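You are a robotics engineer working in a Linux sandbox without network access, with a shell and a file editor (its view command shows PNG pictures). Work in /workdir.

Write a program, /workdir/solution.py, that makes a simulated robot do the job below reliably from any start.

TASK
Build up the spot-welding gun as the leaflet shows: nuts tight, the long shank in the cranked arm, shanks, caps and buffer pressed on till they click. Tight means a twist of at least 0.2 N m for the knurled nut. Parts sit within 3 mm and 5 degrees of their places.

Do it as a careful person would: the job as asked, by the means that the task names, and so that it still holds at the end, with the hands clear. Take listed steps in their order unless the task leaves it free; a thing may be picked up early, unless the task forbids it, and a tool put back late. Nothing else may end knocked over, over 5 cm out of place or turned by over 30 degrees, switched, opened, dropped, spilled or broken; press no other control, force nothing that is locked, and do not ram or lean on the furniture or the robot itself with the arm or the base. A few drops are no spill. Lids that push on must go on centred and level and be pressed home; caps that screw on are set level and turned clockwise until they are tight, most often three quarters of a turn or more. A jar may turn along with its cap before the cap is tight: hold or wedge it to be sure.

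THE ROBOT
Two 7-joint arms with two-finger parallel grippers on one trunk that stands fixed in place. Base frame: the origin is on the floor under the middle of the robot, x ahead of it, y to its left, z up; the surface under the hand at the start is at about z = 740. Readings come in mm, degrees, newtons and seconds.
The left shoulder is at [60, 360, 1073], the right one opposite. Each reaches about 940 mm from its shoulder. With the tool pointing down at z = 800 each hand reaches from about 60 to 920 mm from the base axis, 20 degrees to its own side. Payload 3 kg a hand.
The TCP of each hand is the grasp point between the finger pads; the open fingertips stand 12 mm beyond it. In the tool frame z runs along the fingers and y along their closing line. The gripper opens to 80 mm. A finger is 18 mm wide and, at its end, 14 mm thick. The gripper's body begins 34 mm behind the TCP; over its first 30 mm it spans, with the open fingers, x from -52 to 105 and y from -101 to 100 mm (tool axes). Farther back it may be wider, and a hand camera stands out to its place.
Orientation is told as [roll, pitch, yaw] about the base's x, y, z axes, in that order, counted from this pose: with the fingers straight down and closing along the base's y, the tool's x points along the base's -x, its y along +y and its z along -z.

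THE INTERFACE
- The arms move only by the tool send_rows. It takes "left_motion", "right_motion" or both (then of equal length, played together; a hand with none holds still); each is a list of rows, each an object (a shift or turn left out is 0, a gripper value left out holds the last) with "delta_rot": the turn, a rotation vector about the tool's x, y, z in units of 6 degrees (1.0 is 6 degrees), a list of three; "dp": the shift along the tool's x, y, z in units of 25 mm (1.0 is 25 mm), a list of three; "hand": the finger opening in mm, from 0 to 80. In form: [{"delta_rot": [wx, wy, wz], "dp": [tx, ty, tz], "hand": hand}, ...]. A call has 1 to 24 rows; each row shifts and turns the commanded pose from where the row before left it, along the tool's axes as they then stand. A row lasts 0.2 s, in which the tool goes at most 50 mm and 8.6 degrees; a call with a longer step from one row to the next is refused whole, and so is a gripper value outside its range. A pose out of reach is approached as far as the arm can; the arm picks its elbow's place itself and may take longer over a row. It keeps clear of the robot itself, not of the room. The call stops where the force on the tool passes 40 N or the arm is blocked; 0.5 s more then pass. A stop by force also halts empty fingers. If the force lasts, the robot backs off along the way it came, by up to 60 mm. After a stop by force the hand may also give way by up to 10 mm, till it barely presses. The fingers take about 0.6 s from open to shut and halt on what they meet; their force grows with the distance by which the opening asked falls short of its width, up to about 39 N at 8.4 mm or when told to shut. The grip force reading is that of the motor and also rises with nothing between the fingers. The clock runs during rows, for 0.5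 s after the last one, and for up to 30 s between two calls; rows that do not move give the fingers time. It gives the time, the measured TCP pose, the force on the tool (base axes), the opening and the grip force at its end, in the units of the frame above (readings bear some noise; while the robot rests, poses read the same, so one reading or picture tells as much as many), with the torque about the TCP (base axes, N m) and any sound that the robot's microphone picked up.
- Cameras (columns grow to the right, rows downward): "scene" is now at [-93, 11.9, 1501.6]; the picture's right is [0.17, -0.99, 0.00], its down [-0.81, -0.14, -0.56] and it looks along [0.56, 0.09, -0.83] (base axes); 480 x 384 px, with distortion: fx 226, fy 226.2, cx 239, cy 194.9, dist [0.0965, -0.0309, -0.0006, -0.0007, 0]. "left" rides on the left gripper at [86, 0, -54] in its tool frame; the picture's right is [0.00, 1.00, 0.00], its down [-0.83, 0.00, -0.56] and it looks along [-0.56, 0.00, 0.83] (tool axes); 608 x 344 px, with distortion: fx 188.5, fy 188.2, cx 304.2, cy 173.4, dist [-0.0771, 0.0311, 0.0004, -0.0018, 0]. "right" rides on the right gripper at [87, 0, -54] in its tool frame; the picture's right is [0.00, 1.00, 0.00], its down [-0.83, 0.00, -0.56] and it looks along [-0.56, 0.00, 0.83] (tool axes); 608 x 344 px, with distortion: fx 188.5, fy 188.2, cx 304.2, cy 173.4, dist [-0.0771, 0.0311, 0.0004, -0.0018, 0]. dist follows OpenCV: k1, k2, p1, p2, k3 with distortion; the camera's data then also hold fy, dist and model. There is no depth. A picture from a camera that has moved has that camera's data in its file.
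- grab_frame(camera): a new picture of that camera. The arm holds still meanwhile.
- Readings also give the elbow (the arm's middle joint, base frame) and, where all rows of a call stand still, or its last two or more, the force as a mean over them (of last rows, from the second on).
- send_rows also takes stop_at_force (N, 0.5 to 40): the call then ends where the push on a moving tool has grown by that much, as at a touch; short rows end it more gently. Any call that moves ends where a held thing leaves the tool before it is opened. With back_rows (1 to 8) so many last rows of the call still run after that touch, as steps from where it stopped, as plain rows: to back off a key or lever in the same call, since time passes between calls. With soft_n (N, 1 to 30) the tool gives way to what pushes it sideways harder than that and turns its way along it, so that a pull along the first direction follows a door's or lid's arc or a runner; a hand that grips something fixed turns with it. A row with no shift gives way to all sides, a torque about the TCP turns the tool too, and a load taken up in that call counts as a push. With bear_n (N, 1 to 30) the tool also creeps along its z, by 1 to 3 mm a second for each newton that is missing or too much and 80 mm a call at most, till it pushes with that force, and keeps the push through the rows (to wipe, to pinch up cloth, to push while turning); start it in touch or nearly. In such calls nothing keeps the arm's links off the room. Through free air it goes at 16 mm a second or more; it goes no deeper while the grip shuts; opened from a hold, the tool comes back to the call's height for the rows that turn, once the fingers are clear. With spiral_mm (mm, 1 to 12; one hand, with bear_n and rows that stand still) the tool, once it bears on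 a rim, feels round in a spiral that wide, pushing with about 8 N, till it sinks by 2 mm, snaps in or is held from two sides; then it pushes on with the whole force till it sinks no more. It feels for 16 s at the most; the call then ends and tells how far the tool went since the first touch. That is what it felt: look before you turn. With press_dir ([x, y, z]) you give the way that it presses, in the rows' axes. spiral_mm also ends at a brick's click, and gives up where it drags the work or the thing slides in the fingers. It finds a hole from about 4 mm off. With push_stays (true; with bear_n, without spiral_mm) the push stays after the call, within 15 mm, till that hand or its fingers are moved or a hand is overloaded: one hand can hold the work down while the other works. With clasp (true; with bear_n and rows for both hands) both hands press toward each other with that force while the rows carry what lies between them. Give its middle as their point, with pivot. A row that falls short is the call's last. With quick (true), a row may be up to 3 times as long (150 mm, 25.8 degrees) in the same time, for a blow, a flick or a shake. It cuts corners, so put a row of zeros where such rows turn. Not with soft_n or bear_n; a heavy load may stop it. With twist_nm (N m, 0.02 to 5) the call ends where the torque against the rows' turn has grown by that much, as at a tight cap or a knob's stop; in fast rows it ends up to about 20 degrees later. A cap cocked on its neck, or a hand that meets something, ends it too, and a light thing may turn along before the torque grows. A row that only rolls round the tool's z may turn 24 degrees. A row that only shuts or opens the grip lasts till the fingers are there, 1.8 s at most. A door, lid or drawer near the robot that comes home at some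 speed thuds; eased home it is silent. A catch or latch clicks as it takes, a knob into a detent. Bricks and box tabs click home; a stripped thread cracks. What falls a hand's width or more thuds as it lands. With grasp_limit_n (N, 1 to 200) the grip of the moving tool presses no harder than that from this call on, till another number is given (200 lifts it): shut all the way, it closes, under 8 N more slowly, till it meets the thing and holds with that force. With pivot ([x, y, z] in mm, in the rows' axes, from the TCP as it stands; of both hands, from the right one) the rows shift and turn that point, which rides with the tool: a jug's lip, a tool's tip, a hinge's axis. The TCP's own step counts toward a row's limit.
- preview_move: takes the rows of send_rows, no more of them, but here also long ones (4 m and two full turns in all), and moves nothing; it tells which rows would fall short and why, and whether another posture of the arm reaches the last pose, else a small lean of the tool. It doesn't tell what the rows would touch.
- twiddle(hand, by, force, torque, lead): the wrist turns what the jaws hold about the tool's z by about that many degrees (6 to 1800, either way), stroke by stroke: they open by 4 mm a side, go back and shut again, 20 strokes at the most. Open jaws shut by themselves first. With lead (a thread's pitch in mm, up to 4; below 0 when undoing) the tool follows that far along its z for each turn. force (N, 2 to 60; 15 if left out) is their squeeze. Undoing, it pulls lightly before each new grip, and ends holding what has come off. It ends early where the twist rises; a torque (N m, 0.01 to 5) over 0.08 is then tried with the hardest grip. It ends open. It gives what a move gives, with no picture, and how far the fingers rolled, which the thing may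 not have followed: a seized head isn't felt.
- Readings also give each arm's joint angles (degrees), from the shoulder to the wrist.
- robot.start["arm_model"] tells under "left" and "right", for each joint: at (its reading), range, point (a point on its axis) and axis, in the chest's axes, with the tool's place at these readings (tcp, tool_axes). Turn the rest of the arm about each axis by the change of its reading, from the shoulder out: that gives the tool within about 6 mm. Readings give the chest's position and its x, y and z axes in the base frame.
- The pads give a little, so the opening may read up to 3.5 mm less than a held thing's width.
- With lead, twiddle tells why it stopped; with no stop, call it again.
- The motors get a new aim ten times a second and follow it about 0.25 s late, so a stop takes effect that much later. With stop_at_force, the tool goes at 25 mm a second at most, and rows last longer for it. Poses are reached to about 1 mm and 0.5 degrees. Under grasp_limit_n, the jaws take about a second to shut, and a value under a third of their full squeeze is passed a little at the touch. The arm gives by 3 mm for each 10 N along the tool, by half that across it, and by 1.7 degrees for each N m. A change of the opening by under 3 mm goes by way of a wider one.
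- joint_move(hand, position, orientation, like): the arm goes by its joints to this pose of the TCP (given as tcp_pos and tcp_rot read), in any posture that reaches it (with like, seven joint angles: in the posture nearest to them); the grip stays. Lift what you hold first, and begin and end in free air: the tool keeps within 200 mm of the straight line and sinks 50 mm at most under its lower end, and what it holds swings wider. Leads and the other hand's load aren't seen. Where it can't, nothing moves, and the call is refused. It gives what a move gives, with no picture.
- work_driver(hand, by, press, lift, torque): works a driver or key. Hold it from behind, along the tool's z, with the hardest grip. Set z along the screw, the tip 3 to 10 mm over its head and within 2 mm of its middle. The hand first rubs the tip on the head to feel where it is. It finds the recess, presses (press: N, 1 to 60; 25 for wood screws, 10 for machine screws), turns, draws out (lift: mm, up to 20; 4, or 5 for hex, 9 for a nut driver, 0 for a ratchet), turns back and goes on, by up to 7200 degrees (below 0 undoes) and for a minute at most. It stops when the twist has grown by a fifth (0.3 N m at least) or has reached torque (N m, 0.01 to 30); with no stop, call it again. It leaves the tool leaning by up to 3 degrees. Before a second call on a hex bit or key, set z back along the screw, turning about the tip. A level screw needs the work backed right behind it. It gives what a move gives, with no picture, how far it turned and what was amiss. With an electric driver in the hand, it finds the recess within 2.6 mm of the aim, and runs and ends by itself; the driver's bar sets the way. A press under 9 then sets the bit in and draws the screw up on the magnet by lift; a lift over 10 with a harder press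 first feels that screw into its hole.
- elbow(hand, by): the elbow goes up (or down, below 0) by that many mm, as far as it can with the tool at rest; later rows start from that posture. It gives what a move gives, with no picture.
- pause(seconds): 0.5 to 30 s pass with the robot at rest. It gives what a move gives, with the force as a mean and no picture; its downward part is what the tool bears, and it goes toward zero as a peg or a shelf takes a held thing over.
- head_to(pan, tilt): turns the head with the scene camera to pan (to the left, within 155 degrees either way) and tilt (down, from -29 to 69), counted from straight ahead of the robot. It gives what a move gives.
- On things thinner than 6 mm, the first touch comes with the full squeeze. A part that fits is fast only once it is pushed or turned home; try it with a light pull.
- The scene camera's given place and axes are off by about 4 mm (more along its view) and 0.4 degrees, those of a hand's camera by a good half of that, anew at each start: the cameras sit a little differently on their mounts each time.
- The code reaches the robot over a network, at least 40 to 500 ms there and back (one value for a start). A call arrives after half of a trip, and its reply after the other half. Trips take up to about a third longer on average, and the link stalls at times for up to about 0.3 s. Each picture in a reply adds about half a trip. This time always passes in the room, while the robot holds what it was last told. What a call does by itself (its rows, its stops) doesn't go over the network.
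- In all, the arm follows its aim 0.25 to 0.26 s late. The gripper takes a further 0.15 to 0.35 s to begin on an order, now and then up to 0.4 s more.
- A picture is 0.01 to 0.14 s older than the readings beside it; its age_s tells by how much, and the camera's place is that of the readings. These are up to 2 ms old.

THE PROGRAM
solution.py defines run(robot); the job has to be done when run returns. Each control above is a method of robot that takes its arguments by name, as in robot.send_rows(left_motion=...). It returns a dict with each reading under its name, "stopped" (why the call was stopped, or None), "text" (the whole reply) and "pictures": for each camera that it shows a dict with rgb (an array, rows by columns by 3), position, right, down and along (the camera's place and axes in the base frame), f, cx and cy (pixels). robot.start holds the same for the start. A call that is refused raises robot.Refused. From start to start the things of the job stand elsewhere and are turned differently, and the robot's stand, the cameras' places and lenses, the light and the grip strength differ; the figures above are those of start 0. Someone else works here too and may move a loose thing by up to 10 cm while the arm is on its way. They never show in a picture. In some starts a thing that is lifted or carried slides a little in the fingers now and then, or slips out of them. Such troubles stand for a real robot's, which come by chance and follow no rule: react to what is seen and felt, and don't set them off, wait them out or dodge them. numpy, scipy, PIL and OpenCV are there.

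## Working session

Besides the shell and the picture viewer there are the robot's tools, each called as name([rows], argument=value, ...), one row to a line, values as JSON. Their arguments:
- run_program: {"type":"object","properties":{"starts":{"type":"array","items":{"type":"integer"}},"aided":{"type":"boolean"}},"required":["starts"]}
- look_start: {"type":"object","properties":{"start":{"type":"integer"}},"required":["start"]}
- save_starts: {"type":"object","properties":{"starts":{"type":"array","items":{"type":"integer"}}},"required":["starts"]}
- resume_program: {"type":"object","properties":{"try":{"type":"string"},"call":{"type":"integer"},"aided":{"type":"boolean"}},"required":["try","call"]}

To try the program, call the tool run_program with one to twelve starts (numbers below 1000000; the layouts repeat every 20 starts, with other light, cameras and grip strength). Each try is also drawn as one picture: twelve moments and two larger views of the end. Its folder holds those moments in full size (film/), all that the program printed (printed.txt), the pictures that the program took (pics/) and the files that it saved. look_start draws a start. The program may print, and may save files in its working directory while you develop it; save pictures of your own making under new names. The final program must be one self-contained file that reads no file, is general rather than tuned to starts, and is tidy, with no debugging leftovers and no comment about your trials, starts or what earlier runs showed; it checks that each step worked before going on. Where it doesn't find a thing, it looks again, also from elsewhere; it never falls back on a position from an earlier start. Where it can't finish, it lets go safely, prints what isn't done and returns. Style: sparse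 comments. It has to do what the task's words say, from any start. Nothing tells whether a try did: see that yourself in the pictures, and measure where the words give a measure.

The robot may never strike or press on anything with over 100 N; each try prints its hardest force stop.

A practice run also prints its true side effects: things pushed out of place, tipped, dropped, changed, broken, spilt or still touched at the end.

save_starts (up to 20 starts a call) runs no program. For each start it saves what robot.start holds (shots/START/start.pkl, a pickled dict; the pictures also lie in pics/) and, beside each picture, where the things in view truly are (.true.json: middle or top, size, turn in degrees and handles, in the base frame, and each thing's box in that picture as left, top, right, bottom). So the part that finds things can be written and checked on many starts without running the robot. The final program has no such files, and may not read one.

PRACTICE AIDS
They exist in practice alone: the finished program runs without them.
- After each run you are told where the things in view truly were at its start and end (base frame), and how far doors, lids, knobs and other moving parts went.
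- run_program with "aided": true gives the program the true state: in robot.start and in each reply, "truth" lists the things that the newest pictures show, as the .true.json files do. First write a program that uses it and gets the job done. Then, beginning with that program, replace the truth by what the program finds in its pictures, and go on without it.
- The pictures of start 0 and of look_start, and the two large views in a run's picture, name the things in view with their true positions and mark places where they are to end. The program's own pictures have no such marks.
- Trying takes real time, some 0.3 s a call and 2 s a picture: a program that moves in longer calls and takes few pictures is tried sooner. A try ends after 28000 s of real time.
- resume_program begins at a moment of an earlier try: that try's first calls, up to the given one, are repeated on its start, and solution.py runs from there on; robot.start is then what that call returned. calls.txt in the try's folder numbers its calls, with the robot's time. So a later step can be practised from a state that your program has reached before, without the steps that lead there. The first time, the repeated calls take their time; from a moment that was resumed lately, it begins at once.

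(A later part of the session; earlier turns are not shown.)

View /workdir/v/a.png

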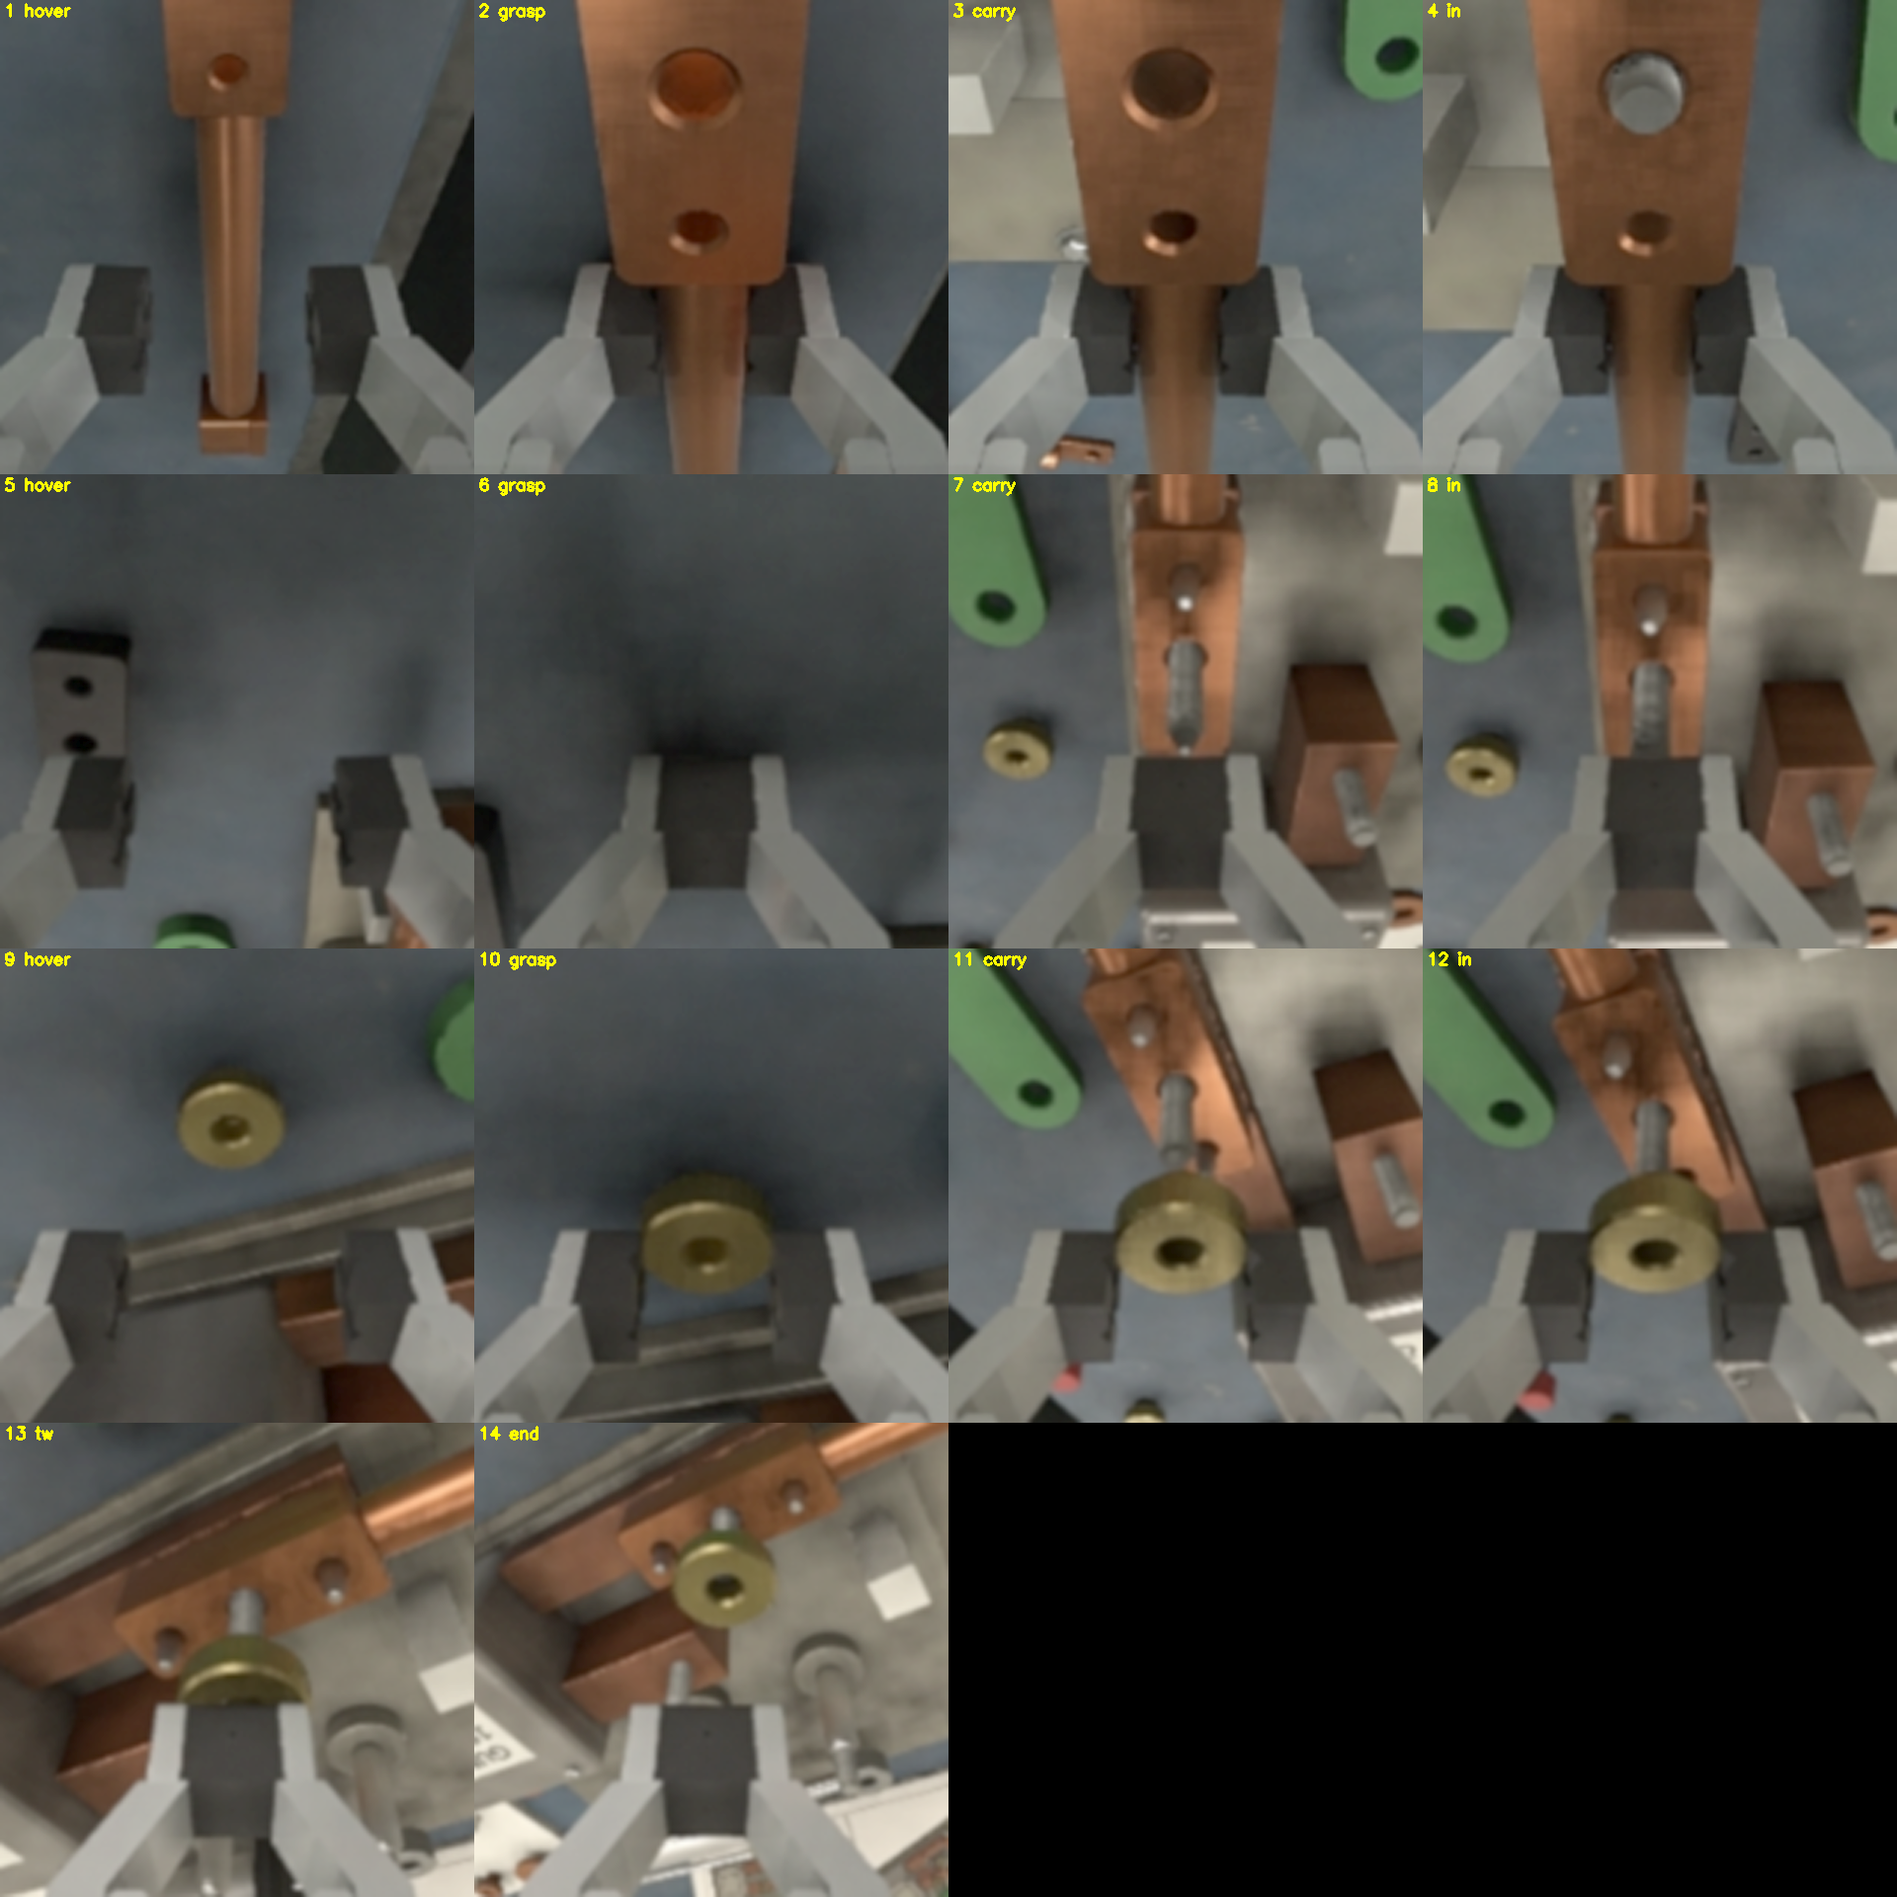

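```bash
cd /workdir; wc -l src/* xh.py x4.py dev.py tl.py; cat src/a_geom.py
```

```text
  195 src/a_geom.py
  111 src/b_model.py
  148 src/c_view.py
  106 src/d_arm.py
   48 xh.py
   26 x4.py
   25 dev.py
   57 tl.py
  716 total
"""Builds up the spot-welding gun in the order of its leaflet. Lengths in mm, angles in degrees."""
import itertools

import cv2
import numpy as np
from scipy.spatial import ConvexHull
from scipy.spatial.transform import Rotation

X, Y, Z = np.eye(3)


# ---------------------------------------------------------------- poses

def shift(*p):
    T = np.eye(4)
    T[:3, 3] = np.ravel(p)
    return T


def turn(axis, angle=1.0):
    T = np.eye(4)
    T[:3, :3] = Rotation.from_rotvec(np.radians(angle) * np.asarray(axis, float)).as_matrix()
    return T


def twist(v):
    return shift(v[:3]) @ turn(v[3:6])


def inv(T):
    out = np.eye(4)
    out[:3, :3] = T[:3, :3].T
    out[:3, 3] = -T[:3, :3].T @ T[:3, 3]
    return out


def apply(T, P):
    return np.asarray(P, float) @ T[:3, :3].T + T[:3, 3]


def rotvec(T):
    return np.degrees(Rotation.from_matrix(T[:3, :3]).as_rotvec())


def norm(v):
    return np.linalg.norm(v, axis=-1)


def unit(v):
    return v / np.maximum(norm(v), 1e-9)[..., None]


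def angle_between(a, b):
    return np.degrees(np.arccos(np.clip(unit(a) @ unit(b), -1, 1)))


def heading(v):
    return np.degrees(np.arctan2(v[1], v[0]))


def wrap(a, period=360):
    return (a + period / 2) % period - period / 2


def turned_about(T, point, axis, angle=1.0):
    return shift(point) @ turn(axis, angle) @ shift(-np.asarray(point, float)) @ T


def between(A, B, t):
    T = A @ turn(rotvec(inv(A) @ B), t)
    T[:3, 3] = (1 - t) * A[:3, 3] + t * B[:3, 3]
    return T


# ---------------------------------------------------------------- shapes made of convex solids

def circle(x, y, r, n=24):
    a = (np.arange(n) + 0.5) * 2 * np.pi / n
    return np.c_[x + r * np.cos(a), y + r * np.sin(a)]


def prism(outline, z0, z1):
    return np.vstack([np.c_[outline, np.full(len(outline), z)] for z in (z0, z1)])


def box(x0, x1, y0, y1, z0, z1, r=0):
    corners = itertools.product((x0 + r, x1 - r), (y0 + r, y1 - r))
    return prism(np.vstack([circle(x, y, r, 16) if r else [(x, y)] for x, y in corners]), z0, z1)


def post(x, y, r, z0, z1):
    return prism(circle(x, y, r), z0, z1)


def lathe(*profile):
    return np.vstack([np.c_[circle(0, 0, r), np.full(24, z)] for r, z in profile])


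def rod(a, b, r):
    a, b = np.array(a, float), np.array(b, float)
    w = unit(b - a)
    u = unit(np.cross(w, Z))
    ring = circle(0, 0, r) @ np.array([u, np.cross(w, u)])
    return np.vstack([a + ring, b + ring])


def hole(centre, r, facing=Z):
    """The rim of a bore, as points, tangents and the normal of the face around it."""
    u = unit(np.cross(facing, (0.3, 0.5, 0.7)))
    ring = circle(0, 0, 1, max(16, int(4 * r))) @ np.array([u, np.cross(facing, u)])
    return centre + r * ring, np.cross(facing, ring), np.tile(facing, (len(ring), 1))


def bore(x, y, r, z0, z1):
    return [hole((x, y, z1), r), hole((x, y, z0), r, -Z)]


def outline_mark(corners, spacing=2.5):
    corners = np.array(corners, float)
    P, T = [], []
    for a, b in zip(corners, np.roll(corners, -1, 0)):
        n = int(norm(b - a) / spacing)
        P.append(a + np.outer((np.arange(n) + 0.5) / n, b - a))
        T.append(np.tile(unit(b - a), (n, 1)))
    return np.vstack(P), np.vstack(T), np.tile(Z, (sum(map(len, P)), 1))


class Solid:
    """A convex hull with its face planes and points sampled along its edges."""

    def __init__(self, points, paint=None, spacing=2.0, edges=True):
        hull = ConvexHull(points)
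        self.paint = paint
        self.points = hull.points[hull.vertices]
        self.centre = (self.points.min(0) + self.points.max(0)) / 2
        self.radius = norm(self.points - self.centre).max()
        self.planes = np.unique(hull.equations.round(5), axis=0)
        normals, rows = hull.equations[:, :3], []
        for i, k in itertools.product(range(len(normals)), range(3)):
            j = hull.neighbors[i, k]
            if j > i and normals[i] @ normals[j] < 0.9999:
                a, b = hull.points[np.delete(hull.simplices[i], k)]
                n = max(1, round(norm(b - a) / spacing))
                rest = np.tile(np.r_[unit(b - a), normals[i], normals[j]], (n, 1))
                rows.append(np.c_[a + np.outer((np.arange(n) + 0.5) / n, b - a), rest])
        self.edges = np.vstack(rows)[:None if edges else 0]

    def distance(self, P):
        """Signed distance; outside near a corner it is on the short side."""
        return (P @ self.planes[:, :3].T + self.planes[:, 3]).max(-1)

    def blocks(self, eye, P):
        """Which of the sight lines from eye to the points P pass through the solid."""
        D = P - eye
        t = np.clip(D @ (self.centre - eye) / (D * D).sum(1), 0, 1)
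        near = np.flatnonzero(norm(eye + t[:, None] * D - self.centre) < self.radius)
        slope = D[near] @ self.planes[:, :3].T
        slope[np.abs(slope) < 1e-9] = 1e-9
        cut = -(self.planes[:, :3] @ eye + self.planes[:, 3] + 0.15) / slope
        enter = np.where(slope < 0, cut, 0).max(1, initial=0)
        leave = np.where(slope > 0, cut, 1).min(1, initial=1)
        out = np.zeros(len(P), bool)
        out[near] = enter < leave
        return out


class Shape:
    def __init__(self, solids, marks=()):
        self.solids = solids
        rows = []
        for s in solids:
            keep = np.ones(len(s.edges), bool)
            for other in solids:
                if other is not s:
                    keep &= other.distance(s.edges[:, :3]) > 0.05
            rows.append(s.edges[keep])
        rows += [np.c_[P, T, N, N] for P, T, N in marks]
        self.P, self.T, self.N1, self.N2 = np.split(np.vstack(rows), 4, axis=1)
        facets = (self.N1 * self.N2).sum(1)
        self.crease = (facets < 0.6) | (facets > 0.99995)
        self.points = np.vstack([s.points for s in solids])
        self.centre = (self.points.min(0) + self.points.max(0)) / 2
        self.radius = norm(self.points - self.centre).max()

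    def distance(self, P):
        return np.min([s.distance(P) for s in self.solids], 0)

    def blocks(self, eye, P):
        return np.any([s.blocks(eye, P) for s in self.solids], 0)

    def visible_edges(self, eye):
        sight = eye - self.P
        front1, front2 = (self.N1 * sight).sum(1) > 0, (self.N2 * sight).sum(1) > 0
        index = np.flatnonzero((front1 != front2) | (self.crease & front1))
        return index[~self.blocks(eye, self.P[index])]
```

```bash
cd /workdir; cat src/b_model.py src/c_view.py
```

```text
# ---------------------------------------------------------------- the things on the bench
# Gun frame: origin on the bench under the pivot post, x toward the transformer, y toward the cylinder.
# Each part goes to its place along its own -z.

STUDS = {'clamp': (-6, -100, 80), 'pivot': (0, 0, 85), 'post': (64, 0, 85), 'terminal': (38, -54, 74)}
CRANK_STUD = (-59.5, 32)
LINK = (8, 62)
PEG = (-44, 66)

GUN = Shape([
    Solid(box(-145.5, 169.5, -122, 87, 0, 8), 'steel'),
    Solid(box(-62, 165.5, -117, 83.2, 7, 19.5, 10), 'steel'),
    Solid(box(84, 161, -114, -36, 18, 71, 4), 'steel', edges=False),
    Solid(box(-40, 84.5, -113, -87.3, 18, 34), 'copper'),
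    Solid(box(25, 84.5, -66.8, -41.3, 18, 54), 'copper'),
    Solid(box(-50, -34.2, -57.8, -40.2, 18, 54.3), 'white'),
    Solid(box(-135.9, -120.1, -109, -91.2, 7, 36.5), 'white'),
    Solid(box(-135.9, -120.1, 27, 44.8, 7, 36.5), 'white'),
    Solid(post(*LINK, 10.7, 34, 43.3), 'steel'),
    Solid(rod((17, 62, 38), (60, 62, 38), 4), edges=False),
    Solid(box(59, 161, 44, 80, 18, 60), edges=False),
    *[Solid(post(x, 0, 14.7, 18, 28.7), 'steel') for x in (0, 64)],
    *[Solid(post(x, 0, 6, 28, 70)) for x in (0, 64)],
    *[Solid(post(x, y, 3.8, 30, z), edges=False) for x, y, z in STUDS.values()],
    *[Solid(post(x, -100, 3, 30, 65), edges=False) for x in (-28, 16)],
    Solid(post(*PEG, 3, 18, 46.5), edges=False),
    *[Solid(post(-133.5, y, 7, 7, 13), edges=False) for y in (-61, -1)],
], [outline_mark([(100.8, -93.9, 71.8), (147, -93.9, 71.8), (147, -53.8, 71.8), (100.8, -53.8, 71.8)]),
    hole((*LINK, 43.3), 4.7)])

CRADLES = (-72, -24, 24, 72)
TRAY = Shape([
    Solid(box(-95, 95, -94, 94, 0, 8), 'white'),
    *[Solid(box(x + dx - 1.2, x + dx + 1.2, -84, -37, 7, 11), edges=False) for x in CRADLES for dx in (-7, 7)],
    *[Solid(post(x, y, r, 7, z), edges=False) for x, y, r, z in
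      ((-67, 66, 5.5, 20), (0, 66, 5.5, 24), (67, 66, 5, 24), (-67, 4, 3.5, 20), (67, 4, 3, 18), (0, 4, 9, 30))],
])

LEAFLET = Shape([Solid([(x, y, z) for x in (-212, 212) for y, z in ((0, 0), (162, 263), (230, 0))], 'white')])


def bush_shape(flange, body, bore_r, height):
    return Shape([Solid(post(0, 0, flange, height - 4, height), 'brown'), Solid(post(0, 0, body, 0, height - 3), 'brown')],
                 bore(0, 0, bore_r, 0, height))


def shank_shape(body):
    return Shape([Solid(lathe((4.3, 0), (5.5, 2), (5.6, 16)), 'copper'), Solid(post(0, 0, 8, 15.3, 15.3 + body), 'copper'),
                  Solid(lathe((5.5, 15 + body), (5.4, 21 + body), (4.3, 22.7 + body)), 'copper')])


def three_holes(height):
    return [rim for x, r in ((-22, 3.8), (0, 5), (22, 3.8)) for rim in bore(x, 0, r, 0, height)]


def shunt_shape():
    path = [(-33, 0), (-55, 0), (-70, 1.5), (-82.5, 6), (-91.5, 14.5), (-96.5, 27), (-97.7, 40), (-97.7, 53)]
    solids = [box(-23, 11.7, -10.8, 10.8, 0, 4.2, 3), box(-108.5, -86.9, 62.9, 97.6, 0, 4.2, 3),
              rod((-19, 0, 7), (-33.5, 0, 7), 7.3), rod((-97.7, 67, 7), (-97.7, 52.5, 7), 7.3)]
    for a, b in zip(np.array(path), path[1:]):
        solids.append(rod((*(a - unit(b - a)), 7), (*(b + unit(b - a)), 7), 6.7))
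    return Shape([Solid(s, 'copper') for s in solids], bore(0, 0, 4.8, 0, 4.2) + bore(-97.7, 85.9, 4.8, 0, 4.2))


SHAPES = {
    'straight arm': Shape([Solid(box(-32.7, 32.7, -12, 12, 0, 20, 2.5), 'copper'),
                           Solid(rod((-157, 0, 10), (-32, 0, 10), 8), 'copper'),
                           Solid(box(-178.3, -156, -12, 12, 0, 20), 'copper')],
                          three_holes(20) + [hole((-167, 12, 10), 6, Y)]),
    'clamp plate': Shape([Solid(box(-33, 33, -12, 12, 0, 10, 2.5), 'black')], three_holes(10)),
    'nut': Shape([Solid(post(0, 0, 12.6, 5, 14.6), 'brass'), Solid(post(0, 0, 8, 0, 6), 'brass')], bore(0, 0, 4.9, 0, 14.6)),
    'buffer': Shape([Solid(lathe((9, 0), (9, 17), (7, 19)), 'black')], [hole((0, 0, 0), 3.6, -Z), hole((0, 0, 19), 7)]),
    'washer': Shape([Solid(post(0, 0, 17, 0, 4.8), 'brown')], bore(0, 0, 6.8, 0, 4.8)),
    'sleeve': Shape([Solid(post(0, 0, 9.8, 0, 30), 'grey')], bore(0, 0, 6.6, 0, 30)),
    'cranked arm': Shape([Solid(prism(np.vstack([circle(0, 0, 18.7), circle(-64.8, 36, 14)]), 0, 20), 'silver'),
                          Solid(prism(np.vstack([circle(0, 0, 12.4), circle(*LINK, 12.4)]), 10, 20), 'silver'),
                          Solid(rod((-163, 36, 10), (-66, 36, 10), 8), 'copper'),
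                          Solid(box(-184.6, -162, 24, 48, 0, 20), 'copper'),
                          Solid(post(*CRANK_STUD, 3.8, 19, 40))],
                         bore(0, 0, 9.6, 0, 20) + bore(*LINK, 6.5, 10, 20) + [hole((-173, 24, 10), 6, -Y)]),
    'large bush': bush_shape(15, 8.7, 6.4, 24),
    'small bush': bush_shape(10, 5.7, 4.5, 14),
    'pin': Shape([Solid(post(0, 0, 9, 27.5, 38), 'red'), Solid(post(0, 0, 3.9, 0, 28))]),
    'side plate': Shape([Solid(prism(np.vstack([circle(-32, 0, 16), circle(32, 0, 16)]), 0, 9.8), 'green')],
                        bore(-32, 0, 6.5, 0, 9.8) + bore(32, 0, 6.5, 0, 9.8)),
    'shunt': shunt_shape(),
    'short shank': shank_shape(14.6),
    'long shank': shank_shape(28.6),
    'cap': Shape([Solid(lathe((8, 0), (8, 13), (7.4, 16.5), (5.8, 19.7), (3, 22.3)), 'copper')], [hole((0, 0, 0), 5.8, -Z)]),
}


def finger_solids(gap):
    solids = []
    for side in (-1, 1):
        def section(half, inner, outer, z):
            return [(x, side * (gap / 2 + y), z) for x in (-half, half) for y in (inner, outer)]
        solids.append(section(9, 0, 14, 12) + section(9, 0, 15, -5))
        solids.append(section(9, 6, 15, -4) + section(10.5, 12, 27, -30) + section(10.5, 12, 27, -35))
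        solids.append(section(10.5, 0, 27, -26) + section(10.5, 0, 27, -35))
    return [Solid(np.array(s, float), edges=False) for s in solids]


HAND_BODY = [Solid(s, edges=False) for s in (
    np.vstack([box(-19, 19, -90, 90, -35, -34), box(-24, 24, -103, 103, -55, -50), box(-32, 32, -103, 103, -130, -100)]),
    box(-54, -20, -22, 22, -92, -37),
    np.array([(x, y, z) for y in (-24, 24) for x, z in ((20, -80), (20, -110), (74, -50), (92, -42), (113, -74), (95, -100))]),
    post(0, 0, 62, -300, -125),
)]


# ---------------------------------------------------------------- pictures and model fitting

class View:
    """A picture with its camera. `mount` corrects the camera's given pose."""

    def __init__(self, pic, mount=None, masks=()):
        self.img = cv2.GaussianBlur(np.asarray(pic['rgb'], np.float32), (0, 0), 0.6)
        self.size = np.array(self.img.shape[1::-1])
        self.f = np.array([pic['f'], pic.get('fy', pic['f'])], float)
        self.c = np.array([pic['cx'], pic['cy']], float)
        self.dist = np.array(pic.get('dist', np.zeros(5)), float)
        u, _, v = np.linalg.svd(np.array([pic['right'], pic['down'], pic['along']], float).T)
        self.given = shift(pic['position'])
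        self.given[:3, :3] = u @ v
        self.T = self.given if mount is None else self.given @ mount
        self.masks = list(masks)

    @property
    def eye(self):
        return self.T[:3, 3]

    def pixels(self, C):
        """Pixels of points given in the camera's frame."""
        xy = C[..., :2] / np.maximum(C[..., 2:], 0.2 * norm(C)[..., None])
        k1, k2, p1, p2, k3 = self.dist
        x, y, r2 = xy[..., 0], xy[..., 1], np.minimum((xy ** 2).sum(-1), 4.5)
        g = 1 + r2 * (k1 + r2 * (k2 + r2 * k3))
        bent = [x * g + 2 * p1 * x * y + p2 * (r2 + 2 * x * x), y * g + p1 * (r2 + 2 * y * y) + 2 * p2 * x * y]
        return np.stack(bent, -1) * self.f + self.c

    def project(self, P):
        return self.pixels(apply(inv(self.T), P))

    def rays(self, uv):
        K = np.array([[self.f[0], 0, self.c[0]], [0, self.f[1], self.c[1]], [0, 0, 1]])
        uv = np.asarray(uv, float).reshape(-1, 1, 2)
        xy = cv2.undistortPointsIter(uv, K, self.dist, None, None, (3, 30, 1e-6)).reshape(-1, 2)
        return unit(np.c_[xy, np.ones(len(xy))] @ self.T[:3, :3].T)

    def on_level(self, uv, z):
        d = self.rays(uv)
        return self.eye + d * ((z - self.eye[2]) / np.minimum(d[:, 2], -0.02))[:, None]

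    def sample(self, uv, img=None):
        uv = np.asarray(uv, np.float32)
        img = self.img if img is None else img
        flat = uv.reshape(len(uv), -1, 2)
        out = cv2.remap(img, flat[..., 0], flat[..., 1], cv2.INTER_LINEAR, borderMode=cv2.BORDER_REPLICATE)
        return out.reshape(uv.shape[:-1] + img.shape[2:])

    def sees(self, P, others=(), border=3):
        """Which points lie in the picture with none of the (shape, pose) pairs in front of them."""
        uv = self.project(P)
        ok = ((uv > border) & (uv < self.size - 1 - border)).all(1) & ((P - self.eye) @ self.T[:3, 2] > 10)
        for shape, T in self.masks + list(others):
            if ok.any():
                back = inv(T)
                ok[ok] = ~shape.blocks(apply(back, self.eye), apply(back, P[ok]))
        return ok

    def edge_profiles(self, P, T, reach):
        """Colour contrast across the model's edges, at half-pixel steps out to +-reach."""
        uv = self.project(P)
        along = unit(self.project(P + 0.2 * T) - uv)
        across = along[:, ::-1] * (1, -1)
        steps = np.arange(-2 * reach - 2, 2 * reach + 3) / 2
        line = uv[:, None] + steps[:, None] * across[:, None]
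        colour = np.mean([self.sample(line + k * along[:, None]) for k in (-1, 0, 1)], 0)
        slope = norm(colour[:, 2:] - colour[:, :-2])
        return uv, across, steps[1:-1], slope, slope / (norm(colour.mean(1))[:, None] + 40)

    def find_edges(self, P, T, reach):
        """For each model edge point: the pixel of the likeliest picture edge, its normal and a weight."""
        uv, across, steps, slope, contrast = self.edge_profiles(P, T, reach)
        peak = (slope[:, 1:-1] >= slope[:, :-2]) & (slope[:, 1:-1] > slope[:, 2:])
        strength = contrast[:, 1:-1] / (contrast[:, 1:-1] + 0.12) * peak
        k = (strength * np.exp(-0.5 * (steps[1:-1] / reach) ** 2)).argmax(1)
        i = np.arange(len(P))
        a, b, c = slope[i, k], slope[i, k + 1], slope[i, k + 2]
        offset = steps[k + 1] + 0.25 * np.clip((a - c) / np.minimum(a - 2 * b + c, -1e-6), -1, 1)
        return uv + offset[:, None] * across, across, np.maximum(strength[i, k] - 0.1, 0)


def seen_edges(view, shape, T, others=(), most=500):
    index = shape.visible_edges(apply(inv(T), view.eye))
    index = index[view.sees(apply(T, shape.P[index]), others)]
    return index[np.linspace(0, len(index) - 1, min(most, len(index))).astype(int)]


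def align(scene, spread, reaches, others=()):
    """Fits parameters so that model edges fall on picture edges.

    scene(x) lists (view, camera pose, shape, pose); spread is the prior's width for each parameter.
    """
    x = np.zeros(len(spread))
    prior = np.diag(1 / np.asarray(spread, float) ** 2)
    for reach in reaches:
        found = []
        for view, camera, shape, T in scene(x):
            view.T = camera
            index = seen_edges(view, shape, T, others)
            edges = len(index) and view.find_edges(apply(T, shape.P[index]), shape.T[index] @ T[:3, :3].T, reach)
            found.append((index, edges))
        if sum(len(index) for index, _ in found) < 10:
            break

        def misfit(x):
            return np.concatenate([((view.pixels(apply(inv(camera) @ T, shape.P[index])) - e[0]) * e[1]).sum(1)
                                   for (view, camera, shape, T), (index, e) in zip(scene(x), found) if e])

        weight = np.concatenate([e[2] for _, e in found if e])
        r = misfit(x)
        J = np.transpose([(misfit(x + 0.01 * d) - r) / 0.01 for d in np.eye(len(x))])
        step = np.zeros(len(x))
        for _ in range(6):
            w = weight / (1 + ((r + J @ step) / (0.3 * reach)) ** 2)
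            step = -np.linalg.solve(J.T @ (J * w[:, None]) + prior, J.T @ (w * r) + prior @ x)
        x = x + step
    return x


def fit(views, shape, T, spread, reaches=(4, 3, 2, 1.5, 1.5), others=(), about=None):
    """Refines a pose. spread: the doubt in x, y, z and in the turns about them; 0 keeps one fixed."""
    spread = np.asarray(spread, float)
    free = np.flatnonzero(spread)
    frame = shift(apply(T, shape.centre)) if about is None else about
    local = inv(frame) @ T

    def posed(x):
        v = np.zeros(6)
        v[free] = x
        return frame @ twist(v) @ local

    return posed(align(lambda x: [(v, v.T, shape, posed(x)) for v in views], spread[free], reaches, others))


def edge_score(views, shape, T, others=()):
    """The share of the model's edges that the pictures confirm, and how many were in sight."""
    hits = []
    for view in views:
        index = seen_edges(view, shape, T, others)
        if len(index):
            P = apply(T, shape.P[index])
            uv, across, weight = view.find_edges(P, shape.T[index] @ T[:3, :3].T, 2)
            hits.append(np.minimum(weight / 0.25, 1) * np.exp(-(norm(uv - view.project(P)) / 0.9) ** 2))
    return (np.concatenate(hits).mean(), sum(map(len, hits))) if hits else (0.0, 0)
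```

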